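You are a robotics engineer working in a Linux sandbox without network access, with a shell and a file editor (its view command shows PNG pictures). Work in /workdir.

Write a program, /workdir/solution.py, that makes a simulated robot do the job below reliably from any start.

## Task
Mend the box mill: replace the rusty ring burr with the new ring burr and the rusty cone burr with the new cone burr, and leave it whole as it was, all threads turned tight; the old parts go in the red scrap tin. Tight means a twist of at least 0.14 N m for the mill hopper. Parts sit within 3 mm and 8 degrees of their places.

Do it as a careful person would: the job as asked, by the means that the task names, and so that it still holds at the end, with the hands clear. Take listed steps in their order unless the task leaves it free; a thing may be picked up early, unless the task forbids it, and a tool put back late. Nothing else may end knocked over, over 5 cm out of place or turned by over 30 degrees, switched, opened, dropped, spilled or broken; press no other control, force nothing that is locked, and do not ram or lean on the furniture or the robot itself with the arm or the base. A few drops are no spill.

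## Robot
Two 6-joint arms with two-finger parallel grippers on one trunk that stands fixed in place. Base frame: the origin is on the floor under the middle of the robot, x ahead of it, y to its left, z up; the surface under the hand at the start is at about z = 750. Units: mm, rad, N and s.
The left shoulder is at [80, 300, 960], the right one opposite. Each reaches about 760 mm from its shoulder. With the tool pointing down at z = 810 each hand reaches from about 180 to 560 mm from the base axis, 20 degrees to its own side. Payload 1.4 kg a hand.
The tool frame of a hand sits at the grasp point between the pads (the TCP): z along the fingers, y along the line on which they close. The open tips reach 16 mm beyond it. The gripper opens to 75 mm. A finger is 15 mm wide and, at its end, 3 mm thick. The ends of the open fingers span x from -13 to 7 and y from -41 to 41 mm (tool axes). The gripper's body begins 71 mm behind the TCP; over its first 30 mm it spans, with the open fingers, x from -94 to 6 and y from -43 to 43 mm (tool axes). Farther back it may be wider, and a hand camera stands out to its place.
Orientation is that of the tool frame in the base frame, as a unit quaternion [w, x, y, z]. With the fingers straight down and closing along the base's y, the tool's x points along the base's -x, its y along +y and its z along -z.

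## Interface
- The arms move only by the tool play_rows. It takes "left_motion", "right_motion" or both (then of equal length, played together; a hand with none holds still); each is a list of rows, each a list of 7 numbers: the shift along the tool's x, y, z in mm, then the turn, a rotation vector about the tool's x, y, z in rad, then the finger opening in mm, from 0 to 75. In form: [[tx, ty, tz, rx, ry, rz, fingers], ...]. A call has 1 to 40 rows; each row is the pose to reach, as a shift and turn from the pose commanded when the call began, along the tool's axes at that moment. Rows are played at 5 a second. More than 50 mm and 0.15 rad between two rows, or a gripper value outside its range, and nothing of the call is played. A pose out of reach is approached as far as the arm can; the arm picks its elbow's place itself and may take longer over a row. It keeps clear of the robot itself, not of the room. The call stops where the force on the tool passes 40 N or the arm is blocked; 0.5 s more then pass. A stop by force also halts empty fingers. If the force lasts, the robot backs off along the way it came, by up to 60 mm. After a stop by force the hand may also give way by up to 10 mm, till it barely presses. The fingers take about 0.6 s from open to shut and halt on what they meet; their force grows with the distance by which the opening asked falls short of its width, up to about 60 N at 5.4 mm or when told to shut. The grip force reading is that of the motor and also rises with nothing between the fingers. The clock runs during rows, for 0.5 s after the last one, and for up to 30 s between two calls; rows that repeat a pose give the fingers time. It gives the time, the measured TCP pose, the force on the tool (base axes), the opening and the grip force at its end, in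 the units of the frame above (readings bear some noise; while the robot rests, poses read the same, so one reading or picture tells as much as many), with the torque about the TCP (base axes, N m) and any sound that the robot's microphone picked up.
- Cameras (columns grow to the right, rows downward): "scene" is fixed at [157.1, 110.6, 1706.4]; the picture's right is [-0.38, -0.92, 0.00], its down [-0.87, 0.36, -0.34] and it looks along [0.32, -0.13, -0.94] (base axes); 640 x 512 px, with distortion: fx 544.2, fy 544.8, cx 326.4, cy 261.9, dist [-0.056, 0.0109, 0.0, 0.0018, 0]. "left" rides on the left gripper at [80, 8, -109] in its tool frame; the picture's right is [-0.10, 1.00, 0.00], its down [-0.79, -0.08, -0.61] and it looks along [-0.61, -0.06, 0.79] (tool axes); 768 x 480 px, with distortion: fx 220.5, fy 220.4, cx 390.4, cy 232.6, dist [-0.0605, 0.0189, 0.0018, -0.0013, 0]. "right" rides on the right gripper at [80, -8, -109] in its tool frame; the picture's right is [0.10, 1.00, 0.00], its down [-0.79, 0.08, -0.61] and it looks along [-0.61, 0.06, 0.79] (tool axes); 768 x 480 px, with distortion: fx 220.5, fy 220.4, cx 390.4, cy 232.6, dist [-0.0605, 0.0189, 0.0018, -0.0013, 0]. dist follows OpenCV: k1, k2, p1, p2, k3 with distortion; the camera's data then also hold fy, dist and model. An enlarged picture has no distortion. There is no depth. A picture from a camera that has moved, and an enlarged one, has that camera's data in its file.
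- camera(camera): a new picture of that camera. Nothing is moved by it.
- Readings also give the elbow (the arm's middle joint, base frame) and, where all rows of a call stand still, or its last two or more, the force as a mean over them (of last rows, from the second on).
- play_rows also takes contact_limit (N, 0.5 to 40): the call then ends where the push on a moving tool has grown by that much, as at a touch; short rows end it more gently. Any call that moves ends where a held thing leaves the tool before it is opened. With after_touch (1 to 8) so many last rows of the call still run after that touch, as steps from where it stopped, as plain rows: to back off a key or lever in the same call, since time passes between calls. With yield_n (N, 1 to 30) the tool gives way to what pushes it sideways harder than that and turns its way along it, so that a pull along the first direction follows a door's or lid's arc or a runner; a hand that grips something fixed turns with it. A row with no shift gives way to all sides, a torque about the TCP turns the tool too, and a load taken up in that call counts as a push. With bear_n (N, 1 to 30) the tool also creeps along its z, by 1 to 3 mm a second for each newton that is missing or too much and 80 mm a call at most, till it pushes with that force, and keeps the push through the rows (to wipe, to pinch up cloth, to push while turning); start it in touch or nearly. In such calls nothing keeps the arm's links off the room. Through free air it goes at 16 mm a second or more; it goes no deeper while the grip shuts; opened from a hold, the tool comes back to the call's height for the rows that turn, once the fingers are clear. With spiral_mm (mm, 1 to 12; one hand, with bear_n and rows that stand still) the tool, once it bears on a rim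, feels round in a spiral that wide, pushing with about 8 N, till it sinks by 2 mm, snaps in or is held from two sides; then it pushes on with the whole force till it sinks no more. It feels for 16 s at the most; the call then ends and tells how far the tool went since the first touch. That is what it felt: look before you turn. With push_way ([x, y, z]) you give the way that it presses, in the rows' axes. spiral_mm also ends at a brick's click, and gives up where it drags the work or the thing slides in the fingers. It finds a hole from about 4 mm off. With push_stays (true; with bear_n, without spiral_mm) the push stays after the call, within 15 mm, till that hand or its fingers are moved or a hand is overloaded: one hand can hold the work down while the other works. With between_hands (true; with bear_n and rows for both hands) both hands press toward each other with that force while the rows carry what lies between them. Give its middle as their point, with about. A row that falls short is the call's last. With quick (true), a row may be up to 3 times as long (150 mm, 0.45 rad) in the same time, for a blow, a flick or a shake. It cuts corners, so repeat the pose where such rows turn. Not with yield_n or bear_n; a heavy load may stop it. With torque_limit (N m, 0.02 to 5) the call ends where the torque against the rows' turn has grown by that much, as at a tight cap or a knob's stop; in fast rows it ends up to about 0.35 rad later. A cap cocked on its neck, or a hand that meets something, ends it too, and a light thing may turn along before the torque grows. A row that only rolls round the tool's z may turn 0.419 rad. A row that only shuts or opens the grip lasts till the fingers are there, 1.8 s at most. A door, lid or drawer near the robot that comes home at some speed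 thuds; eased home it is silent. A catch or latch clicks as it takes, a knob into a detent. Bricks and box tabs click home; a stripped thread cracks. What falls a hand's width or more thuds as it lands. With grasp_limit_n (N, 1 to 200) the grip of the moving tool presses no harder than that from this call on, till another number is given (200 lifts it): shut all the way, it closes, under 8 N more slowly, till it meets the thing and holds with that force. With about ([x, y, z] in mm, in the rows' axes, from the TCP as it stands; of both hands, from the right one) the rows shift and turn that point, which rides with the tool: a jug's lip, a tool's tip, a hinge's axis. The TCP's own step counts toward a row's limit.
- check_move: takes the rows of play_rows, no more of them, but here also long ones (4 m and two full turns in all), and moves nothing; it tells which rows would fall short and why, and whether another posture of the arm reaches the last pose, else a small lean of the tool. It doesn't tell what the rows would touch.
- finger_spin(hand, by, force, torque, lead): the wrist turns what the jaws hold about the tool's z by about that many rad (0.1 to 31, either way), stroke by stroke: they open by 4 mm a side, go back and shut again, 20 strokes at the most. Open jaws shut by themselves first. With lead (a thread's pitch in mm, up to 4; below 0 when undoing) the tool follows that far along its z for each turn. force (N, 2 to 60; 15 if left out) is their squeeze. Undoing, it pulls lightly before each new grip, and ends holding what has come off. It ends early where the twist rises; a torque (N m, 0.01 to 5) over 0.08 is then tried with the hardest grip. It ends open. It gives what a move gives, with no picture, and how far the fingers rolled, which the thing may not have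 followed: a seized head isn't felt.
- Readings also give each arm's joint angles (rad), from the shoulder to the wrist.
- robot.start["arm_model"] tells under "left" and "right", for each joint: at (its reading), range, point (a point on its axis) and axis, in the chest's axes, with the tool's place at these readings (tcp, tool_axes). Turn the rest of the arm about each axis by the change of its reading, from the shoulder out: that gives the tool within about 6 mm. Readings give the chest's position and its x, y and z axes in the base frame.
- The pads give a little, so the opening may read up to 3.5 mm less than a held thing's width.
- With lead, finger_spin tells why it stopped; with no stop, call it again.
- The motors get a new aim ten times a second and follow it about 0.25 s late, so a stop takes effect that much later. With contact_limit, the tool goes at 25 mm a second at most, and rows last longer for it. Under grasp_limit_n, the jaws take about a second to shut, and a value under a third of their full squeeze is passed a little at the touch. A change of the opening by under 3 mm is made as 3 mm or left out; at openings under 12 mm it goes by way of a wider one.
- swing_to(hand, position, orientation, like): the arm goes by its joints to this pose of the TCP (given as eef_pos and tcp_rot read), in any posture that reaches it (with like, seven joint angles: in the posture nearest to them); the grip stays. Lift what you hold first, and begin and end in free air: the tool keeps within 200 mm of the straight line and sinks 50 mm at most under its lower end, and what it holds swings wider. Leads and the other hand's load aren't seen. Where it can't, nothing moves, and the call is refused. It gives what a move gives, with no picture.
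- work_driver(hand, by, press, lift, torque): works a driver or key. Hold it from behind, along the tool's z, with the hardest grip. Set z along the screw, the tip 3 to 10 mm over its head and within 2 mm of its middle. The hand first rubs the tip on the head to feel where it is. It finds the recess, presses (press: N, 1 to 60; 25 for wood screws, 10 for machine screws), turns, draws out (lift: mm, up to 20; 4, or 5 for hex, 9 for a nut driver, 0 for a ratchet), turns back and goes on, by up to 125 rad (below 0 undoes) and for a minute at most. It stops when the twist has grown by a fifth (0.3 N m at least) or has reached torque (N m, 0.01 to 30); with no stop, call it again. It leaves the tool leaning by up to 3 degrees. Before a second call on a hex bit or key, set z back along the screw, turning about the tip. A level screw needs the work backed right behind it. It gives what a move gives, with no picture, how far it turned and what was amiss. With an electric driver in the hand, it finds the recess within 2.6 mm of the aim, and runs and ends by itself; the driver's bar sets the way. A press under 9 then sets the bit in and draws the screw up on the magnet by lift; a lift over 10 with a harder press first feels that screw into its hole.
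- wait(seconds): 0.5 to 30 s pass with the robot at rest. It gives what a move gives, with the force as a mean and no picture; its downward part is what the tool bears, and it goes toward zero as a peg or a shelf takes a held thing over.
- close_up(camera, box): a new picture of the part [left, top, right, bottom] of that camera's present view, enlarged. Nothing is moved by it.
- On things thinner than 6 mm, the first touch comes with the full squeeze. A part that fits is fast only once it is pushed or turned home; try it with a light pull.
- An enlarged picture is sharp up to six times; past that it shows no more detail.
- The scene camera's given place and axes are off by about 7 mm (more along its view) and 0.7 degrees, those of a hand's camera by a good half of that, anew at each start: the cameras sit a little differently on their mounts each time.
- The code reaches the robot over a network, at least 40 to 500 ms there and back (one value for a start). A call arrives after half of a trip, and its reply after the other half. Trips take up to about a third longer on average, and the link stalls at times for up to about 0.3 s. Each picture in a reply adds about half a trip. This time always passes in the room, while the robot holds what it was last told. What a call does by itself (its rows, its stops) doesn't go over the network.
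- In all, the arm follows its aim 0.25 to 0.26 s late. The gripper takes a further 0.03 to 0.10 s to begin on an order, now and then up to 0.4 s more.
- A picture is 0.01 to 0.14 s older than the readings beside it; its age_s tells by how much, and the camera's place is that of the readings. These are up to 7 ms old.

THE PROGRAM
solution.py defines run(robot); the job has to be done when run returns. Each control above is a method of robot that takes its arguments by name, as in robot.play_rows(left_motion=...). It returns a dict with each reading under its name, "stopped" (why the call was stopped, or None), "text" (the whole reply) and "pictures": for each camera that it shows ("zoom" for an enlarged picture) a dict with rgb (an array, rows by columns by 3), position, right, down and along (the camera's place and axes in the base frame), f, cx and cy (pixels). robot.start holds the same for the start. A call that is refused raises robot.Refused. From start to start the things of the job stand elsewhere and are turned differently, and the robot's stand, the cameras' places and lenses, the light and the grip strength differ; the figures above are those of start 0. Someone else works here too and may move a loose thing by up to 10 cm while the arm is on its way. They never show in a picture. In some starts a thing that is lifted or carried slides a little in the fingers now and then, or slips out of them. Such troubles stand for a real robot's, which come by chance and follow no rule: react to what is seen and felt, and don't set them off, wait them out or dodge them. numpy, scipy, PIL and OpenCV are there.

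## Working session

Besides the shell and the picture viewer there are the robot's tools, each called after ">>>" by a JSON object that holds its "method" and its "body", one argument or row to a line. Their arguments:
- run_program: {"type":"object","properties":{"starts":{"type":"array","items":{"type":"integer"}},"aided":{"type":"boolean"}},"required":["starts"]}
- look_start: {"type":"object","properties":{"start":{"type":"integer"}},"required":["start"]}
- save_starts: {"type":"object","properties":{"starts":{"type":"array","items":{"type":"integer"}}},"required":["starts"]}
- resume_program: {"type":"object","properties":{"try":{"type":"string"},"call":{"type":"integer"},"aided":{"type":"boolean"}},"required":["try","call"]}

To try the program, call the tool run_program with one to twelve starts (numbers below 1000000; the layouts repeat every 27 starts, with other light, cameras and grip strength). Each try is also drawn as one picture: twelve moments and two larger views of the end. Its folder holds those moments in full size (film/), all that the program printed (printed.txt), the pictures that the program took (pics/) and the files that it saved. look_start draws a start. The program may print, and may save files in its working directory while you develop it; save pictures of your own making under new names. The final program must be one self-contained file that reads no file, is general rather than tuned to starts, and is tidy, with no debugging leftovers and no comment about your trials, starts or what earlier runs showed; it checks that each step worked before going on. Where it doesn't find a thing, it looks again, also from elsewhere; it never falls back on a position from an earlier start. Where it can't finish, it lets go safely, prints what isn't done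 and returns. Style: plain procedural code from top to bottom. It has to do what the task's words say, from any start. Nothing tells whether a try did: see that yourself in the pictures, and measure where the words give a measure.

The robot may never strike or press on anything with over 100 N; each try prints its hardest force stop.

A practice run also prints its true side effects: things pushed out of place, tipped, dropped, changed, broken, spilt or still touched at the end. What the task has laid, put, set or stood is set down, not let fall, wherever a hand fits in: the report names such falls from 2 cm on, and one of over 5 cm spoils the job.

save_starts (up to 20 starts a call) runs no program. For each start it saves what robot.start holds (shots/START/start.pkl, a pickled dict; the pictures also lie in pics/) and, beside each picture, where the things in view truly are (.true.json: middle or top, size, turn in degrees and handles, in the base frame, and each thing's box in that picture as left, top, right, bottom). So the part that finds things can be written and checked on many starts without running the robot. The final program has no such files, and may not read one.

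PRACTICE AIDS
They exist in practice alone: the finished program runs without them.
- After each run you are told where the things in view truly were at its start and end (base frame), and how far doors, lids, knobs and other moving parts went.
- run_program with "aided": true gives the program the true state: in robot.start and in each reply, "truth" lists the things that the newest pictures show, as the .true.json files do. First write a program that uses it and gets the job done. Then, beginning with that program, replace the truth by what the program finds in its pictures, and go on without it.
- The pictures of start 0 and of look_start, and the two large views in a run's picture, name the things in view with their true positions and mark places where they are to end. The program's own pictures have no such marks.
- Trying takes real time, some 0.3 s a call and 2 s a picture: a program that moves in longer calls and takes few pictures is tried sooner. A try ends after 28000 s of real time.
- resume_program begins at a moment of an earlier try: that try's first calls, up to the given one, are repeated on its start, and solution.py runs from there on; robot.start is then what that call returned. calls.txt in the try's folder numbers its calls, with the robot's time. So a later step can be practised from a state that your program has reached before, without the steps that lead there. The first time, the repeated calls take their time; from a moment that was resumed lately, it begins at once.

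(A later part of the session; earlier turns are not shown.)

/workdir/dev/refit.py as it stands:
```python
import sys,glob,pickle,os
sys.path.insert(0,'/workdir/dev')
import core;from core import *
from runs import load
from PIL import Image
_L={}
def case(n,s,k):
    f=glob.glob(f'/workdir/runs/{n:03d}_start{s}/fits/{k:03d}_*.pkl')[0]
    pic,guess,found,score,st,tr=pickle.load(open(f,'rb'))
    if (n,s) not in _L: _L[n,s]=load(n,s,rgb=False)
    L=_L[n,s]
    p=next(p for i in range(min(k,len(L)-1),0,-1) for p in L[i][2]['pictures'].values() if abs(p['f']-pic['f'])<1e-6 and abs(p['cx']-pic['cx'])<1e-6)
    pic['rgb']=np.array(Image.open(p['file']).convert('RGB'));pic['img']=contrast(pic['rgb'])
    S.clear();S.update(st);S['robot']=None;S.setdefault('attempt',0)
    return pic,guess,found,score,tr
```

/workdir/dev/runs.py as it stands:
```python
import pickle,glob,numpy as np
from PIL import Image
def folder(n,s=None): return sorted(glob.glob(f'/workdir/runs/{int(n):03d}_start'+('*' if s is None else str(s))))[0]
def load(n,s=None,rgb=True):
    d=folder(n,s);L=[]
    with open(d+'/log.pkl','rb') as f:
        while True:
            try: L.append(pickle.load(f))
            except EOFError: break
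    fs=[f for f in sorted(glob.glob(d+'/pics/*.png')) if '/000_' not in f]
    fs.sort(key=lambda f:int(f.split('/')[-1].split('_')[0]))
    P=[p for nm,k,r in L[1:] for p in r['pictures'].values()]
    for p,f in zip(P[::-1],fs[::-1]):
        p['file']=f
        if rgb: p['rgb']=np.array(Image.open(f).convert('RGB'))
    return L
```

>>> {"method": "run_program", "body": {
  "starts": [135,136,137,138,139,140,141,142,143,144,145,146]
}}

```text
start 135: the program ran to its end; ended at 809 s after 419 calls; force stops 0; side effects: none; picture: runs/036_start135/film.png
truly, at the start (base frame, mm): box mill middle [465.0, 223.0, 826.0], turned -122.0 degrees; new ring burr middle [485.0, -137.0, 776.0], turned 26.0 degrees; new cone burr middle [478.0, -212.0, 783.0], turned -171.0 degrees; mill hopper middle [465.0, 223.0, 860.0], turned -122.0 degrees; mill crank middle [447.0, 194.0, 906.0], turned -122.0 degrees; rusty ring burr middle [465.0, 223.0, 845.0], turned -122.0 degrees; rusty cone burr middle [465.0, 223.0, 852.0], turned -122.0 degrees; red scrap tin top [550.0, 15.0, 754.0], turned 44.0 degrees; spares board middle [488.0, -200.0, 758.0], turned -90.0 degrees; red scrap tin middle [550.0, 15.0, 764.0], turned 44.0 degrees; shallow washing basket middle [410.0, 690.0, 772.0], turned 0.0 degrees; blue gym shorts middle [420.0, 698.0, 785.0], its own corners (two of the hem, then the upper outer ends) [[451.0, 741.0, 755.0], [353.0, 721.0, 755.0], [354.0, 759.0, 774.0], [430.0, 808.0, 756.0]], the middle of its top edge [334.0, 696.0, 807.0], 21% lying open
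truly, at the end (base frame, mm): box mill middle [465.0, 223.0, 826.0], turned -122.0 degrees; new ring burr middle [465.0, 223.0, 845.0], turned 123.0 degrees; new cone burr middle [465.0, 223.0, 852.0], turned -75.0 degrees; mill hopper middle [465.0, 223.0, 860.0], turned -72.0 degrees; mill crank middle [447.0, 194.0, 906.0], turned -122.0 degrees; rusty ring burr middle [568.0, -1.0, 764.0], turned -140.0 degrees; rusty cone burr middle [525.0, 12.0, 771.0], turned -141.0 degrees; red scrap tin top [550.0, 15.0, 754.0], turned 44.0 degrees; blue gym shorts middle [420.0, 698.0, 785.0], its own corners (two of the hem, then the upper outer ends) [[451.0, 741.0, 755.0], [353.0, 721.0, 755.0], [354.0, 759.0, 774.0], [430.0, 808.0, 756.0]], the middle of its top edge [334.0, 696.0, 807.0], 21% lying open; shallow washing basket middle [410.0, 690.0, 772.0], turned 0.0 degrees; spares board middle [488.0, -200.0, 758.0], turned -90.0 degrees
Trouble: the crank slipped from the fingers
The mill is mended and the old burrs are in the tin.

start 136: the program ran to its end; ended at 875 s after 394 calls; force stops 0; side effects: none; picture: runs/036_start136/film.png
truly, at the start (base frame, mm): box mill middle [482.0, 287.0, 826.0], turned -77.0 degrees; new ring burr middle [514.0, -95.0, 776.0], turned 161.0 degrees; new cone burr middle [446.0, -210.0, 783.0], turned -4.0 degrees; mill hopper middle [482.0, 287.0, 860.0], turned -77.0 degrees; mill crank middle [490.0, 253.0, 906.0], turned -77.0 degrees; rusty ring burr middle [482.0, 287.0, 845.0], turned -77.0 degrees; rusty cone burr middle [482.0, 287.0, 852.0], turned -77.0 degrees; red scrap tin top [489.0, 39.0, 754.0], turned -172.0 degrees; spares board middle [488.0, -150.0, 758.0], turned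 -90.0 degrees; blue gym shorts middle [420.0, 748.0, 785.0], its own corners (two of the hem, then the upper outer ends) [[451.0, 791.0, 755.0], [353.0, 771.0, 755.0], [354.0, 809.0, 774.0], [430.0, 858.0, 756.0]], the middle of its top edge [334.0, 746.0, 807.0], 21% lying open; shallow washing basket middle [410.0, 740.0, 772.0], turned 0.0 degrees; red scrap tin middle [489.0, 39.0, 764.0], turned -172.0 degrees
truly, at the end (base frame, mm): box mill middle [482.0, 287.0, 826.0], turned -78.0 degrees; new ring burr middle [482.0, 286.0, 845.0], turned -148.0 degrees; new cone burr middle [482.0, 286.0, 852.0], turned 98.0 degrees; mill hopper middle [482.0, 287.0, 860.0], turned -43.0 degrees; mill crank middle [489.0, 253.0, 906.0], turned -78.0 degrees; rusty ring burr middle [528.0, 41.0, 764.0], turned -70.0 degrees; rusty cone burr middle [479.0, 46.0, 771.0], turned -108.0 degrees; red scrap tin top [489.0, 39.0, 754.0], turned -172.0 degrees; blue gym shorts middle [420.0, 748.0, 785.0], its own corners (two of the hem, then the upper outer ends) [[451.0, 791.0, 755.0], [353.0, 771.0, 755.0], [354.0, 809.0, 774.0], [430.0, 858.0, 756.0]], the middle of its top edge [334.0, 746.0, 807.0], 21% lying open; shallow washing basket middle [410.0, 740.0, 772.0], turned 0.0 degrees; spares board middle [488.0, -150.0, 758.0], turned -90.0 degrees
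Trouble: the views of the board do not agree
Trouble: the new cone is not where it was
The mill is mended and the old burrs are in the tin.

start 137: the program ran to its end; ended at 699 s after 397 calls; force stops 0; side effects: none; picture: runs/036_start137/film.png
truly, at the start (base frame, mm): box mill middle [522.0, 373.0, 826.0], turned -119.0 degrees; new ring burr middle [481.0, -149.0, 770.0], turned -141.0 degrees; new cone burr middle [555.0, -71.0, 783.0], turned -87.0 degrees; mill hopper middle [522.0, 373.0, 860.0], turned -119.0 degrees; mill crank middle [506.0, 343.0, 906.0], turned -119.0 degrees; rusty ring burr middle [522.0, 373.0, 845.0], turned -119.0 degrees; rusty cone burr middle [522.0, 373.0, 852.0], turned -119.0 degrees; red scrap tin top [521.0, 126.0, 754.0], turned -41.0 degrees; spares board middle [538.0, -100.0, 758.0], turned -90.0 degrees; shallow washing basket middle [460.0, 790.0, 772.0], turned 0.0 degrees; blue gym shorts middle [470.0, 798.0, 785.0], its own corners (two of the hem, then the upper outer ends) [[501.0, 841.0, 755.0], [403.0, 821.0, 755.0], [404.0, 859.0, 774.0], [480.0, 908.0, 756.0]], the middle of its top edge [384.0, 796.0, 807.0], 21% lying open
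truly, at the end (base frame, mm): box mill middle [523.0, 373.0, 826.0], turned -120.0 degrees; new ring burr middle [523.0, 373.0, 845.0], turned -47.0 degrees; new cone burr middle [523.0, 373.0, 852.0], turned -76.0 degrees; mill hopper middle [523.0, 373.0, 860.0], turned -99.0 degrees; mill crank middle [506.0, 343.0, 906.0], turned -120.0 degrees; rusty ring burr middle [554.0, 111.0, 764.0], turned -160.0 degrees; rusty cone burr middle [514.0, 134.0, 771.0], turned -150.0 degrees; red scrap tin top [521.0, 126.0, 754.0], turned -41.0 degrees; red scrap tin middle [521.0, 126.0, 764.0], turned -41.0 degrees; blue gym shorts middle [470.0, 798.0, 785.0], its own corners (two of the hem, then the upper outer ends) [[501.0, 841.0, 755.0], [403.0, 821.0, 755.0], [404.0, 859.0, 774.0], [480.0, 908.0, 756.0]], the middle of its top edge [384.0, 796.0, 807.0], 21% lying open; shallow washing basket middle [460.0, 790.0, 772.0], turned 0.0 degrees
The mill is mended and the old burrs are in the tin.

start 138: the program ran to its end; ended at 809 s after 472 calls; force stops 0; side effects: none; picture: runs/036_start138/film.png
truly, at the start (base frame, mm): box mill middle [549.0, 174.0, 826.0], turned -145.0 degrees; new ring burr middle [516.0, -193.0, 776.0], turned 178.0 degrees; new cone burr middle [454.0, -273.0, 783.0], turned -63.0 degrees; mill hopper middle [549.0, 174.0, 860.0], turned -145.0 degrees; mill crank middle [521.0, 154.0, 906.0], turned -145.0 degrees; rusty ring burr middle [549.0, 174.0, 845.0], turned -145.0 degrees; rusty cone burr middle [549.0, 174.0, 852.0], turned -145.0 degrees; red scrap tin top [442.0, -61.0, 754.0], turned 54.0 degrees; spares board middle [488.0, -250.0, 758.0], turned -90.0 degrees; red scrap tin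 middle [442.0, -61.0, 764.0], turned 54.0 degrees; shallow washing basket middle [410.0, 640.0, 772.0], turned 0.0 degrees; blue gym shorts middle [420.0, 648.0, 785.0], its own corners (two of the hem, then the upper outer ends) [[451.0, 691.0, 755.0], [353.0, 671.0, 755.0], [354.0, 709.0, 774.0], [430.0, 758.0, 756.0]], the middle of its top edge [334.0, 646.0, 807.0], 21% lying open
truly, at the end (base frame, mm): box mill middle [548.0, 174.0, 826.0], turned -147.0 degrees; new ring burr middle [547.0, 174.0, 845.0], turned -69.0 degrees; new cone burr middle [548.0, 174.0, 852.0], turned 6.0 degrees; mill hopper middle [548.0, 174.0, 860.0], turned -105.0 degrees; mill crank middle [519.0, 155.0, 906.0], turned -147.0 degrees; rusty ring burr middle [448.0, -92.0, 764.0], turned 180.0 degrees; rusty cone burr middle [437.0, -58.0, 771.0], turned -170.0 degrees; red scrap tin top [442.0, -61.0, 754.0], turned 54.0 degrees; shallow washing basket middle [410.0, 640.0, 772.0], turned 0.0 degrees; spares board middle [488.0, -250.0, 758.0], turned -90.0 degrees
Trouble: the tin is not where it was
The mill is mended and the old burrs are in the tin.

start 139: the program ran to its end; ended at 851 s after 572 calls; force stops 0; side effects: none; picture: runs/036_start139/film.png
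truly, at the start (base frame, mm): box mill middle [416.0, -60.0, 826.0], turned -176.0 degrees; new ring burr middle [218.0, -479.0, 771.0], turned -102.0 degrees; new cone burr middle [116.0, -486.0, 783.0], turned 33.0 degrees; mill hopper middle [416.0, -60.0, 860.0], turned -176.0 degrees; mill crank middle [381.0, -62.0, 906.0], turned -176.0 degrees; rusty ring burr middle [416.0, -60.0, 845.0], turned -176.0 degrees; rusty cone burr middle [416.0, -60.0, 852.0], turned -176.0 degrees; red scrap tin top [303.0, -266.0, 754.0], turned -166.0 degrees; red scrap tin middle [303.0, -266.0, 764.0], turned -166.0 degrees; box mill leaflet middle [537.0, -537.0, 883.0], turned -135.0 degrees; spares board middle [168.0, -451.0, 758.0], turned -135.0 degrees; shallow washing basket middle [742.0, 233.0, 772.0], turned -45.0 degrees; blue gym shorts middle [755.0, 232.0, 785.0], its own corners (two of the hem, then the upper outer ends) [[808.0, 240.0, 755.0], [724.0, 295.0, 755.0], [752.0, 322.0, 774.0], [840.0, 303.0, 756.0]], the middle of its top edge [693.0, 292.0, 807.0], 21% lying open
truly, at the end (base frame, mm): box mill middle [414.0, -59.0, 826.0], turned -177.0 degrees; new ring burr middle [415.0, -59.0, 845.0], turned -4.0 degrees; new cone burr middle [414.0, -58.0, 852.0], turned 132.0 degrees; mill hopper middle [414.0, -59.0, 860.0], turned 155.0 degrees; mill crank middle [380.0, -60.0, 906.0], turned -177.0 degrees; rusty ring burr middle [271.0, -273.0, 764.0], turned -180.0 degrees; rusty cone burr middle [332.0, -271.0, 771.0], turned 171.0 degrees; red scrap tin top [303.0, -266.0, 754.0], turned -166.0 degrees; spares board middle [168.0, -451.0, 758.0], turned -135.0 degrees; box mill leaflet middle [537.0, -537.0, 883.0], turned -135.0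 degrees; red scrap tin middle [303.0, -266.0, 764.0], turned -166.0 degrees
Trouble: the new cone lies otherwise than it seemed
Trouble: the new cone is not where it was
The mill is mended and the old burrs are in the tin.

start 140: the program ran to its end; ended at 786 s after 445 calls; force stops 0; side effects: none; picture: runs/036_start140/film.png
truly, at the start (base frame, mm): box mill middle [485.0, 301.0, 826.0], turned -141.0 degrees; new ring burr middle [530.0, -80.0, 770.0], turned 152.0 degrees; new cone burr middle [473.0, -89.0, 783.0], turned 93.0 degrees; mill hopper middle [485.0, 301.0, 860.0], turned -141.0 degrees; mill crank middle [458.0, 279.0, 906.0], turned -141.0 degrees; rusty ring burr middle [485.0, 301.0, 845.0], turned -141.0 degrees; rusty cone burr middle [485.0, 301.0, 852.0], turned -141.0 degrees; red scrap tin top [567.0, 96.0, 754.0], turned 91.0 degrees; spares board middle [488.0, -150.0, 758.0], turned -90.0 degrees; red scrap tin middle [567.0, 96.0, 764.0], turned 91.0 degrees
truly, at the end (base frame, mm): box mill middle [484.0, 301.0, 826.0], turned -142.0 degrees; new ring burr middle [484.0, 300.0, 845.0], turned -164.0 degrees; new cone burr middle [484.0, 301.0, 852.0], turned 164.0 degrees; mill hopper middle [484.0, 301.0, 860.0], turned -31.0 degrees; mill crank middle [457.0, 279.0, 906.0], turned -142.0 degrees; rusty ring burr middle [592.0, 72.0, 764.0], turned -160.0 degrees; rusty cone burr middle [553.0, 105.0, 771.0], turned -149.0 degrees; red scrap tin top [567.0, 96.0, 754.0], turned 91.0 degrees; blue gym shorts middle [420.0, 748.0, 785.0], its own corners (two of the hem, then the upper outer ends) [[451.0, 791.0, 755.0], [353.0, 771.0, 755.0], [354.0, 809.0, 774.0], [430.0, 858.0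, 756.0]], the middle of its top edge [334.0, 746.0, 807.0], 21% lying open; shallow washing basket middle [410.0, 740.0, 772.0], turned 0.0 degrees; spares board middle [488.0, -150.0, 758.0], turned -90.0 degrees
Trouble: the new ring is not where it was
The mill is mended and the old burrs are in the tin.

start 141: the program ran to its end; ended at 849 s after 418 calls; force stops 0; side effects: none; picture: runs/036_start141/film.png
truly, at the start (base frame, mm): box mill middle [456.0, 351.0, 826.0], turned -76.0 degrees; new ring burr middle [447.0, -158.0, 776.0], turned -126.0 degrees; new cone burr middle [566.0, -107.0, 759.0], turned 107.0 degrees; mill hopper middle [456.0, 351.0, 860.0], turned -76.0 degrees; mill crank middle [465.0, 317.0, 906.0], turned -76.0 degrees; rusty ring burr middle [456.0, 351.0, 845.0], turned -76.0 degrees; rusty cone burr middle [456.0, 351.0, 852.0], turned -76.0 degrees; red scrap tin top [482.0, 36.0, 754.0], turned 113.0 degrees; spares board middle [488.0, -150.0, 758.0], turned -90.0 degrees; shallow washing basket middle [410.0, 740.0, 772.0], turned 0.0 degrees; blue gym shorts middle [420.0, 748.0, 785.0], its own corners (two of the hem, then the upper outer ends) [[451.0, 791.0, 755.0], [353.0, 771.0, 755.0], [354.0, 809.0, 774.0], [430.0, 858.0, 756.0]], the middle of its top edge [334.0, 746.0, 807.0], 21% lying open; red scrap tin middle [482.0, 36.0, 764.0], turned 113.0 degrees
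truly, at the end (base frame, mm): box mill middle [456.0, 351.0, 826.0], turned -77.0 degrees; new ring burr middle [456.0, 350.0, 845.0], turned -43.0 degrees; new cone burr middle [456.0, 351.0, 852.0], turned 147.0 degrees; mill hopper middle [456.0, 351.0, 860.0], turned -35.0 degrees; mill crank middle [464.0, 317.0, 906.0], turned -78.0 degrees; rusty ring burr middle [502.0, 18.0, 764.0], turned -110.0 degrees; rusty cone burr middle [471.0, 41.0, 771.0], turned -100.0 degrees; red scrap tin top [482.0, 36.0, 754.0], turned 113.0 degrees; blue gym shorts middle [420.0, 748.0, 785.0], its own corners (two of the hem, then the upper outer ends) [[451.0, 791.0, 755.0], [353.0, 771.0, 755.0], [354.0, 809.0, 774.0], [430.0, 858.0, 756.0]], the middle of its top edge [334.0, 746.0, 807.0], 21% lying open; shallow washing basket middle [410.0, 740.0, 772.0], turned 0.0 degrees; spares board middle [488.0, -150.0, 758.0], turned -90.0 degrees
The mill is mended and the old burrs are in the tin.

start 142: the program ran to its end; ended at 647 s after 356 calls; force stops 0; side effects: none; picture: runs/036_start142/film.png
truly, at the start (base frame, mm): box mill middle [443.0, 236.0, 826.0], turned -76.0 degrees; new ring burr middle [472.0, -187.0, 776.0], turned -5.0 degrees; new cone burr middle [452.0, -133.0, 783.0], turned -4.0 degrees; mill hopper middle [443.0, 236.0, 860.0], turned -76.0 degrees; mill crank middle [452.0, 203.0, 906.0], turned -76.0 degrees; rusty ring burr middle [443.0, 236.0, 845.0], turned -76.0 degrees; rusty cone burr middle [443.0, 236.0, 852.0], turned -76.0 degrees; red scrap tin top [456.0, -26.0, 754.0], turned 165.0 degrees; spares board middle [488.0, -200.0, 758.0], turned -90.0 degrees; red scrap tin middle [456.0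, -26.0, 764.0], turned 165.0 degrees; shallow washing basket middle [410.0, 690.0, 772.0], turned 0.0 degrees; blue gym shorts middle [420.0, 698.0, 785.0], its own corners (two of the hem, then the upper outer ends) [[451.0, 741.0, 755.0], [353.0, 721.0, 755.0], [354.0, 759.0, 774.0], [430.0, 808.0, 756.0]], the middle of its top edge [334.0, 696.0, 807.0], 21% lying open
truly, at the end (base frame, mm): box mill middle [443.0, 237.0, 826.0], turned -77.0 degrees; new ring burr middle [442.0, 238.0, 845.0], turned 129.0 degrees; new cone burr middle [443.0, 237.0, 852.0], turned 68.0 degrees; mill hopper middle [443.0, 237.0, 860.0], turned -43.0 degrees; mill crank middle [451.0, 203.0, 906.0], turned -77.0 degrees; rusty ring burr middle [488.0, -33.0, 764.0], turned -70.0 degrees; rusty cone burr middle [441.0, -13.0, 771.0], turned -105.0 degrees; red scrap tin top [456.0, -26.0, 754.0], turned 165.0 degrees; blue gym shorts middle [420.0, 698.0, 785.0], its own corners (two of the hem, then the upper outer ends) [[451.0, 741.0, 755.0], [353.0, 721.0, 755.0], [354.0, 759.0, 774.0], [430.0, 808.0, 756.0]], the middle of its top edge [334.0, 696.0, 807.0], 21% lying open; shallow washing basket middle [410.0, 690.0, 772.0], turned 0.0 degrees; spares board middle [488.0, -200.0, 758.0], turned -90.0 degrees
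The mill is mended and the old burrs are in the tin.

start 143: the program ran to its end; ended at 809 s after 532 calls; force stops 0; side effects: none; picture: runs/036_start143/film.png
truly, at the start (base frame, mm): box mill middle [479.0, -53.0, 826.0], turned -128.0 degrees; new ring burr middle [385.0, -405.0, 770.0], turned -141.0 degrees; new cone burr middle [284.0, -429.0, 783.0], turned -98.0 degrees; mill hopper middle [479.0, -53.0, 860.0], turned -128.0 degrees; mill crank middle [458.0, -80.0, 906.0], turned -128.0 degrees; rusty ring burr middle [479.0, -53.0, 845.0], turned -128.0 degrees; rusty cone burr middle [479.0, -53.0, 852.0], turned -128.0 degrees; red scrap tin top [542.0, -258.0, 754.0], turned 6.0 degrees; spares board middle [310.0, -380.0, 758.0], turned -135.0 degrees; red scrap tin middle [542.0, -258.0, 764.0], turned 6.0 degrees; box mill leaflet middle [679.0, -466.0, 883.0], turned -135.0 degrees
truly, at the end (base frame, mm): box mill middle [479.0, -53.0, 826.0], turned -128.0 degrees; new ring burr middle [479.0, -54.0, 845.0], turned -73.0 degrees; new cone burr middle [479.0, -53.0, 852.0], turned 78.0 degrees; mill hopper middle [479.0, -53.0, 860.0], turned -56.0 degrees; mill crank middle [458.0, -80.0, 906.0], turned -128.0 degrees; rusty ring burr middle [504.0, -262.0, 764.0], turned -160.0 degrees; rusty cone burr middle [549.0, -259.0, 771.0], turned -148.0 degrees; red scrap tin top [542.0, -258.0, 754.0], turned 6.0 degrees; spares board middle [310.0, -380.0, 758.0], turned -135.0 degrees; red scrap tin middle [542.0, -258.0, 764.0], turned 6.0 degrees; box mill leaflet middle [679.0, -466.0, 883.0], turned -135.0 degrees
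truly, parts that move: green mailer right front ear turns from 90 (shut) to 0 (open) degrees: -0 at the start, -0 to -0 on the way, -0 at the end; green mailer front wall turns from 90 (shut) to 0 (open) degrees: 0 at the start, 0 to 0 on the way, 0 at the end
Trouble: the new ring slipped from the fingers
The mill is mended and the old burrs are in the tin.

start 144: the program ran to its end; ended at 884 s after 493 calls; force stops 0; side effects: none; picture: runs/036_start144/film.png
truly, at the start (base frame, mm): box mill middle [431.0, 229.0, 826.0], turned -53.0 degrees; new ring burr middle [480.0, -145.0, 776.0], turned 44.0 degrees; new cone burr middle [452.0, -226.0, 783.0], turned -103.0 degrees; mill hopper middle [431.0, 229.0, 860.0], turned -53.0 degrees; mill crank middle [451.0, 201.0, 906.0], turned -53.0 degrees; rusty ring burr middle [431.0, 229.0, 845.0], turned -53.0 degrees; rusty cone burr middle [431.0, 229.0, 852.0], turned -53.0 degrees; red scrap tin top [468.0, 2.0, 754.0], turned 37.0 degrees; spares board middle [438.0, -200.0, 758.0], turned -90.0 degrees; red scrap tin middle [468.0, 2.0, 764.0], turned 37.0 degrees; shallow washing basket middle [360.0, 690.0, 772.0], turned 0.0 degrees; blue gym shorts middle [370.0, 698.0, 785.0], its own corners (two of the hem, then the upper outer ends) [[401.0, 741.0, 755.0], [303.0, 721.0, 755.0], [304.0, 759.0, 774.0], [380.0, 808.0, 756.0]], the middle of its top edge [284.0, 696.0, 807.0], 21% lying open
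truly, at the end (base frame, mm): box mill middle [430.0, 229.0, 826.0], turned -54.0 degrees; new ring burr middle [430.0, 228.0, 845.0], turned -171.0 degrees; new cone burr middle [430.0, 228.0, 852.0], turned 18.0 degrees; mill hopper middle [430.0, 229.0, 860.0], turned -22.0 degrees; mill crank middle [451.0, 201.0, 906.0], turned -54.0 degrees; rusty ring burr middle [483.0, -15.0, 764.0], turned -90.0 degrees; rusty cone burr middle [450.0, 12.0, 771.0], turned -90.0 degrees; red scrap tin top [468.0, 2.0, 754.0], turned 37.0 degrees; blue gym shorts middle [370.0, 698.0, 785.0], its own corners (two of the hem, then the upper outer ends) [[401.0, 741.0, 755.0], [303.0, 721.0, 755.0], [304.0, 759.0, 774.0], [380.0, 808.0, 756.0]], the middle of its top edge [284.0, 696.0, 807.0], 21% lying open; shallow washing basket middle [360.0, 690.0, 772.0], turned 0.0 degrees; spares board middle [438.0, -200.0, 758.0], turned -90.0 degrees
Trouble: the crank slipped from the fingers
Trouble: the crank is not where it was
Trouble: the crank lies otherwise than it seemed
The mill is mended and the old burrs are in the tin.

start 145: the program ran to its end; ended at 732 s after 426 calls; force stops 0; side effects: none; picture: runs/036_start145/film.png
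truly, at the start (base frame, mm): box mill middle [487.0, 251.0, 826.0], turned -78.0 degrees; new ring burr middle [484.0, -140.0, 770.0], turned -171.0 degrees; new cone burr middle [505.0, -267.0, 783.0], turned 96.0 degrees; mill hopper middle [487.0, 251.0, 860.0], turned -78.0 degrees; mill crank middle [494.0, 217.0, 906.0], turned -78.0 degrees; rusty ring burr middle [487.0, 251.0, 845.0], turned -78.0 degrees; rusty cone burr middle [487.0, 251.0, 852.0], turned -78.0 degrees; red scrap tin top [621.0, -3.0, 754.0], turned -97.0 degrees; spares board middle [538.0, -200.0, 758.0], turned -90.0 degrees; red scrap tin middle [621.0, -3.0, 764.0], turned -97.0 degrees; shallow washing basket middle [460.0, 690.0, 772.0], turned 0.0 degrees; blue gym shorts middle [470.0, 698.0, 785.0], its own corners (two of the hem, then the upper outer ends) [[501.0, 741.0, 755.0], [403.0, 721.0, 755.0], [404.0, 759.0, 774.0], [480.0, 808.0, 756.0]], the middle of its top edge [384.0, 696.0, 807.0], 21% lying open
truly, at the end (base frame, mm): box mill middle [487.0, 250.0, 826.0], turned -77.0 degrees; new ring burr middle [487.0, 250.0, 845.0], turned -86.0 degrees; new cone burr middle [487.0, 250.0, 852.0], turned 174.0 degrees; mill hopper middle [487.0, 250.0, 860.0], turned -54.0 degrees; mill crank middle [494.0, 217.0, 906.0], turned -77.0 degrees; rusty ring burr middle [637.0, -9.0, 764.0], turned -100.0 degrees; rusty cone burr middle [602.0, 21.0, 771.0], turned -74.0 degrees; red scrap tin top [621.0, -3.0, 754.0], turned -97.0 degrees; blue gym shorts middle [470.0, 698.0, 785.0], its own corners (two of the hem, then the upper outer ends) [[501.0, 741.0, 755.0], [403.0, 721.0, 755.0], [404.0, 759.0, 774.0], [480.0, 808.0, 756.0]], the middle of its top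 edge [384.0, 696.0, 807.0], 21% lying open; shallow washing basket middle [460.0, 690.0, 772.0], turned 0.0 degrees; spares board middle [538.0, -200.0, 758.0], turned -90.0 degrees
The mill is mended and the old burrs are in the tin.

start 146: the program ran to its end; ended at 825 s after 442 calls; force stops 0; side effects: none; picture: runs/036_start146/film.png
truly, at the start (base frame, mm): box mill middle [453.0, 400.0, 826.0], turned -135.0 degrees; new ring burr middle [475.0, -180.0, 771.0], turned -71.0 degrees; new cone burr middle [567.0, -42.0, 759.0], turned 76.0 degrees; mill hopper middle [453.0, 400.0, 860.0], turned -135.0 degrees; mill crank middle [428.0, 375.0, 906.0], turned -135.0 degrees; rusty ring burr middle [453.0, 400.0, 845.0], turned -135.0 degrees; rusty cone burr middle [453.0, 400.0, 852.0], turned -135.0 degrees; red scrap tin top [499.0, 91.0, 754.0], turned 172.0 degrees; spares board middle [488.0, -100.0, 758.0], turned -90.0 degrees; shallow washing basket middle [410.0, 790.0, 772.0], turned 0.0 degrees; blue gym shorts middle [420.0, 798.0, 785.0], its own corners (two of the hem, then the upper outer ends) [[451.0, 841.0, 755.0], [353.0, 821.0, 755.0], [354.0, 859.0, 774.0], [430.0, 908.0, 756.0]], the middle of its top edge [334.0, 796.0, 807.0], 21% lying open; red scrap tin middle [499.0, 91.0, 764.0], turned 172.0 degrees
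truly, at the end (base frame, mm): box mill middle [453.0, 400.0, 826.0], turned -135.0 degrees; new ring burr middle [452.0, 400.0, 845.0], turned 75.0 degrees; new cone burr middle [453.0, 400.0, 852.0], turned -110.0 degrees; mill hopper middle [453.0, 400.0, 860.0], turned -117.0 degrees; mill crank middle [428.0, 375.0, 906.0], turned -135.0 degrees; rusty ring burr middle [535.0, 96.0, 764.0], turned -150.0 degrees; rusty cone burr middle [489.0, 92.0, 771.0], turned -170.0 degrees; red scrap tin top [499.0, 91.0, 754.0], turned 172.0 degrees; blue gym shorts middle [420.0, 798.0, 785.0], its own corners (two of the hem, then the upper outer ends) [[451.0, 841.0, 755.0], [353.0, 821.0, 755.0], [354.0, 859.0, 774.0], [430.0, 908.0, 756.0]], the middle of its top edge [334.0, 796.0, 807.0], 21% lying open; shallow washing basket middle [410.0, 790.0, 772.0], turned 0.0 degrees
Trouble: the new ring slipped from the fingers
The mill is mended and the old burrs are in the tin.
```

View /workdir/runs/036_start144/film.png

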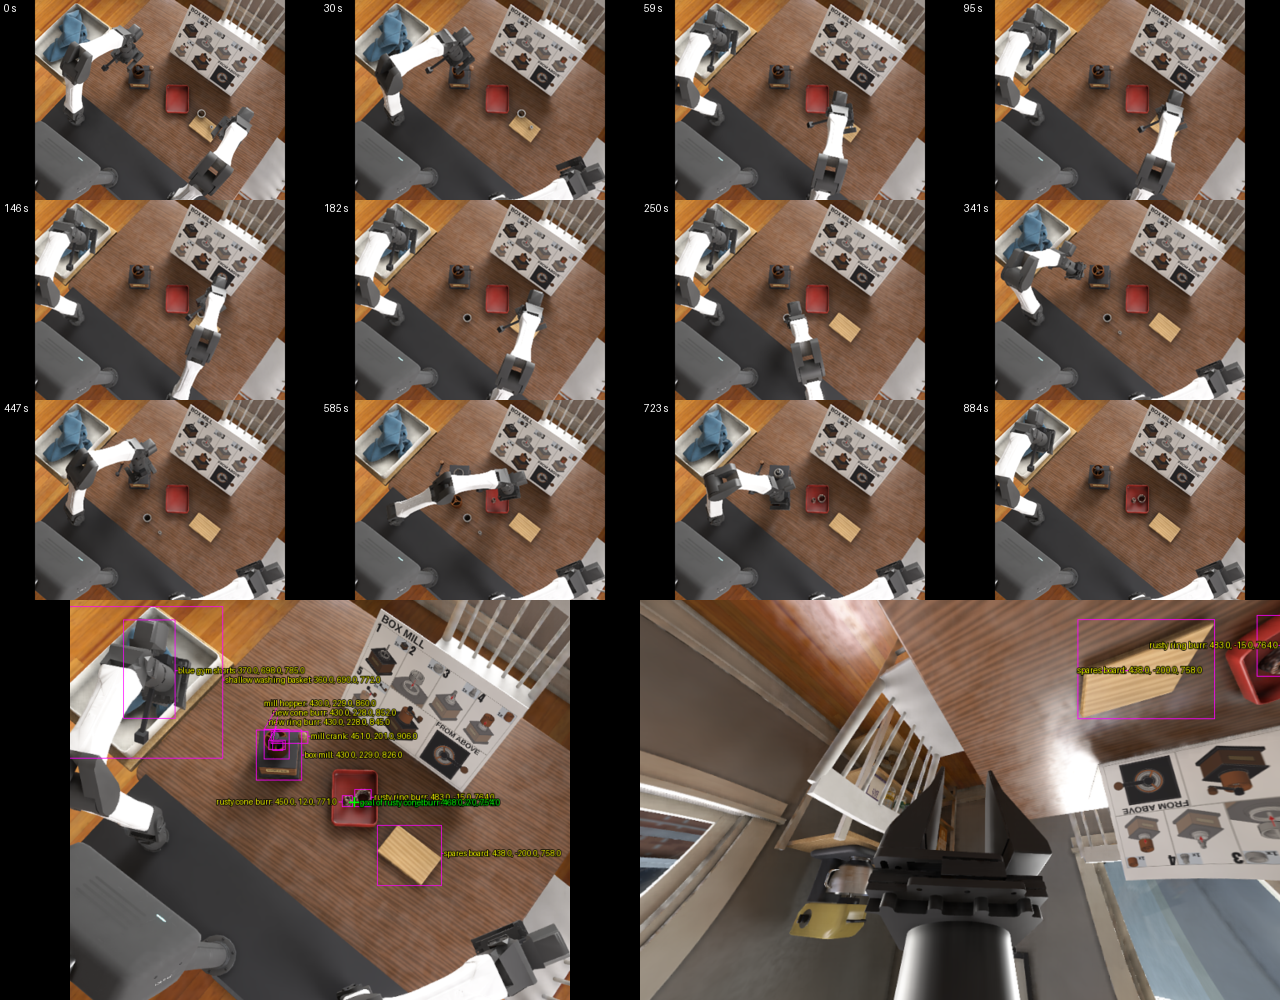

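```bash
cd /workdir; awk 'length>120' dev/built.py | wc -l; awk 'length>120{print FNR": "$0}' dev/built.py; ls runs/036_start144; tail -5 runs/036_start144/calls.txt
```

```text
19
230:     reply = act('play_rows', **{hand + '_motion': [[*map(float, move), S['fingers'][hand]] for move in moves]}, **options)
368:         return np.vstack([top, circle(25.8, 50, 60), circle(7.9, 50, 30), circle(3.6, 50, 16), facing(foot, eye), sides])
381:     edges = [fillet(9.9, 19.6, 2.4, 40, eye), flanks(9.9, 4, 9.9, 17, 10, eye), foot if eye[2] < 0 else facing(foot, eye),
390:     """The box; with the hopper while that is screwed down, else with the seat and spindle unless a lost part may hide them."""
396:         edges += [circle(25.3, 93.3, 60), circle(21.05, 93.3, 60), flanks(2.97, 105, 2.97, 149, 14, eye), circle(1.8, 151.4, 8)]
650:     return best(fit([pic], shape, pose, spreads, widths) for _, pose in seek([pic], shape, guesses, reach, grain, plane)[:5])
736:     balls += [(-44, 0, -125, 36), (-44, 0, -160, 36), (10, 0, -135, 12), (35, 0, -130, 12), (60, 0, -125, 12), (88, 0, -119, 27)]
737:     for z, back, thick in ((14.5, -7.5, 3), (12.5, -9.7, 3), (9, -12, 3.6), (4, -15.5, 4.6), (-2, -19.6, 6), (-10, -25, 8),
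880:     reach = np.clip(half * px_per_mm(view, point) / max(slant, 0.5), rows / 12, rows / 2) * np.array([columns / rows, 1])
904:     return [turned(shifted(pose, k * rise * Z), rot(turn * DEG), middle(name, pose)) for k in (-1, 0, 1) for turn in turns]
909:     pic, edges = close_up(hand, middle(name, pose), model(name)['size'] + 35, [name] + riders(name)), model(name)['edges']
948:     slid = [shifted(turned(pose, rot(swing * DEG * closing), pads), -sunk * Z) for swing in range(-24, 25, 8) for sunk in (0, 4, 8)]
950:     score, found = preferring([match(pic, shape['edges'], [way], 4, 0.6, spreads, axes) for way in either_way_up(name, pose)]
1090:     return [rot(yaw * DEG * Z) @ rot(tilt * DEG * axis) for tilt in tilts for yaw in range(0, 360, step if differs(tilt) else 360)]
1148:     """Go near, and see how surely this is the part; the rusty burrs are told from the new ones by their mottled skin."""
1164:     """Look for a part from three sides: on the mill if it was lost there, round where it was last, then farther afield."""
1169:     places = [last * [1, 1, 0] + (TABLE + 20) * Z + out * level(k * np.pi / 2) for k, out in enumerate((0, 0, 170, 170, 170, 170))]
1288:     if name == 'crank' and abs(axis[0]) < 0.9:  # it rests only with its arm level; upside down, it is tipped over sideways
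1321:         turns, shifts = (np.array(column)[:, None] for column in zip(*(from_the_top(name, pose[0]) for _, pose in ways)))
calls.txt
film
film.png
pics
printed.txt
solution.py
489 878.1 s play_rows
490 879.5 s play_rows
491 879.6 s close_up
492 880.2 s close_up
493 883.9 s play_rows
```

```bash
cd /workdir; cat > /tmp/q9.py <<'E'
import sys,glob,re;sys.path.insert(0,'/workdir/dev')
from refit import *
for n in (28,29,30):
  for d in sorted(glob.glob(f'/workdir/runs/{n:03d}_start*')):
    s=int(d.split('start')[1]);L=load(n,s,rgb=False);o=[];base=[]
    for i,(nm,k,r) in enumerate(L):
        if 'torque_limit' in k:
            h='left' if 'left_motion' in k else 'right';tz=r[h+'_torque'][2]
            T={t['name']:t for t in r.get('truth',[]) if 'centre' in t}
            rel=(T['mill hopper']['yaw']-T['box mill']['yaw'])%360 if 'mill hopper' in T and 'box mill' in T else None
            (o if r['stopped'] else base).append((tz,rel,T.get('box mill',{}).get('yaw')))
    if o: print(n,s,'free',[b[0] for b in base[-3:]],base[-1][1:] if base else'','stops',o)
E
python3 /tmp/q9.py; grep -h -m2 'twist\|torque' runs/029_start8[3-9]/out.txt | cut -c1-300 | head -4
```

```text
28 55 free [0.09, 0.07, 0.18] (57.0, -77.0) stops [(0.08, 46.0, -78.0), (0.03, 45.0, -78.0)]
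28 70 free [0.08, 0.06, 0.2] (46.0, -97.0) stops [(0.08, 32.0, -97.0), (0.1, 32.0, -97.0)]
28 71 free [0.09, 0.05, 0.23] (32.0, -135.0) stops [(0.01, 16.0, -135.0), (0.02, 16.0, -135.0)]
29 104 free [0.09, 0.09, 0.18] (59.0, -56.0) stops [(-0.06, 45.0, -56.0), (0.03, 45.0, -56.0)]
29 105 free [0.08, 0.07, 0.26] (42.0, -68.0) stops [(0.06, 31.0, -69.0), (0.08, 31.0, -69.0)]
29 106 free [-0.02, 0.03, 0.2] (26.0, -109.0) stops [(0.06, 12.0, -110.0), (0.02, 12.0, -110.0)]
29 107 free [0.06, 0.05, 0.24] (64.0, -123.0) stops [(0.07, 53.0, -125.0), (0.01, 53.0, -125.0)]
29 83 free [0.05, 0.06, 0.17] (47.0, -119.0) stops [(0.07, 28.0, -120.0), (0.08, 28.0, -120.0)]
29 86 free [0.05, 0.07, 0.2] (56.0, -141.0) stops [(0.09, 40.0, -141.0), (0.11, 40.0, -141.0)]
29 89 free [0.12, 0.12, 0.24] (61.0, -131.0) stops [(-0.05, 60.0, -132.0), (0.03, 60.0, -132.0)]
29 91 free [0.07, 0.1, 0.21] (52.0, -78.0) stops [(0.07, 40.0, -79.0), (0.05, 40.0, -79.0)]
29 94 free [0.09, 0.07, 0.22] (67.0, -42.0) stops [(0.04, 54.0, -43.0), (0.06, 54.0, -43.0)]
29 96 free [0.04, 0.04, 0.25] (86.0, -92.0) stops [(-0.02, 74.0, -93.0), (0.04, 74.0, -93.0)]
30 111 free [0.05, 0.05, 0.26] (62.0, -145.0) stops [(-0.11, 60.0, -146.0), (-0.01, 60.0, -146.0)]
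30 112 free [0.08, 0.12, 0.22] (33.0, -176.0) stops [(0.04, 20.0, -177.0), (0.06, 20.0, -177.0)]
30 117 free [0.1, 0.03, 0.23] (129.0, -54.0) stops [(0.02, 115.0, -54.0), (0.06, 114.0, -54.0)]
30 119 free [0.11, 0.12, 0.22] (33.0, -134.0) stops [(0.06, 19.0, -135.0), (-0.07, 20.0, -136.0)]
30 122 free [0.06, 0.08, 0.18] (274.0, -64.0) stops [(0.02, 260.0, -64.0), (0.05, 260.0, -64.0)]
30 126 free [0.09, 0.07, 0.21] (47.0, -117.0) stops [(-0.02, 35.0, -117.0), (0.06, 34.0, -117.0)]
30 128 free [0.06, 0.12, 0.25] (42.0, -81.0) stops [(0.08, 29.0, -82.0), (0.05, 28.0, -82.0)]
   [360] play_rows> stopped in row 3 (left hand): the torque grew by the amount asked; the commanded pose is now the measured one
[360]     turned -3.09 stopped in row 3 (left hand): the torque grew by the amount asked; the commanded pose is now the measured one hopper in mill [ 0.  -0.2 85.3] lean 0.0 | mill [523.0, 372.0, 826.0] y-120.0 | true [523.0, 372.0, 860.0] y-92.0 t0 F [-2.1, -1.1, 0.6] w 55.7
   [344] play_rows> stopped in row 12 (left hand): the torque grew by the amount asked; the commanded pose is now the measured one
[344]     turned -0.34 stopped in row 12 (left hand): the torque grew by the amount asked; the commanded pose is now the measured one hopper in mill [ 0.4 -0.5 85.2] lean 0.0 | mill [484.0, 301.0, 826.0] y-141.0 | true [484.0, 301.0, 860.0] y-101.0 t0 F [0.8, -0.8, -0.6] w 55.6
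```

```bash
cd /workdir; wc -l solution.py src/*.py; awk 'length>120{print FILENAME": "FNR": "length}' src/*.py; cat dev/build.py
```

```text
  1754 solution.py
   132 src/a_head.py
   147 src/b_arm.py
   181 src/c_edges.py
   192 src/d_fit.py
    69 src/e_state.py
   140 src/f_room.py
   333 src/g_see.py
   179 src/h_plan.py
   268 src/i_work.py
   134 src/j_run.py
  3529 total
src/b_arm.py: 98: 122
src/c_edges.py: 89: 121
src/c_edges.py: 102: 122
src/c_edges.py: 111: 127
src/c_edges.py: 117: 128
src/d_fit.py: 190: 125
src/f_room.py: 13: 129
src/f_room.py: 14: 123
src/g_see.py: 18: 121
src/g_see.py: 43: 123
src/g_see.py: 48: 122
src/g_see.py: 89: 132
src/g_see.py: 91: 125
src/g_see.py: 234: 131
src/g_see.py: 293: 121
src/g_see.py: 303: 123
src/g_see.py: 310: 123
src/g_see.py: 315: 131
src/h_plan.py: 99: 123
src/h_plan.py: 132: 121
import ast,glob,re,sys,collections
out=[]
for f in sorted(glob.glob('/workdir/src/*.py')):
    src=open(f).read();L=src.rstrip('\n').split('\n');kill=set()
    def isdbg(n): return isinstance(n,ast.Expr) and isinstance(n.value,ast.Call) and getattr(n.value.func,'id','').startswith('dbg')
    for n in ast.walk(ast.parse(src)):
        if isdbg(n) or isinstance(n,ast.If) and all(map(isdbg,n.body)) and not n.orelse: kill|=set(range(n.lineno-1,n.end_lineno))
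    out.append('\n'.join(l for i,l in enumerate(L) if i not in kill).strip('\n'))
s='\n\n\n'.join(out)+'\n'
assert 'dbg' not in s
t=ast.parse(s);open('/workdir/dev/built.py','w').write(s)
loads=collections.Counter(n.id for n in ast.walk(t) if isinstance(n,ast.Name) and isinstance(n.ctx,ast.Load))
for n in t.body:
    names=[n.name] if isinstance(n,(ast.FunctionDef,ast.ClassDef)) else [x.id for x in ast.walk(n) if isinstance(x,ast.Name) and isinstance(x.ctx,ast.Store)] if isinstance(n,ast.Assign) else []
    for k in names:
        if not loads[k] and k not in('run','_'): print('unused',k)
    if isinstance(n,ast.FunctionDef):
        ld={x.id for x in ast.walk(n) if isinstance(x,ast.Name) and isinstance(x.ctx,ast.Load)}
        for k in {x.id for x in ast.walk(n) if isinstance(x,ast.Name) and isinstance(x.ctx,ast.Store)}|{a.arg for a in n.args.args}:
            if k not in ld and k!='_': print('unused local',n.name,k)
print(len(s.split('\n')),'lines; longest',max(map(len,s.split('\n'))),'; >130:',sum(len(l)>130 for l in s.split('\n')))
if 'go' in sys.argv: open('/workdir/solution.py','w').write(s)
```

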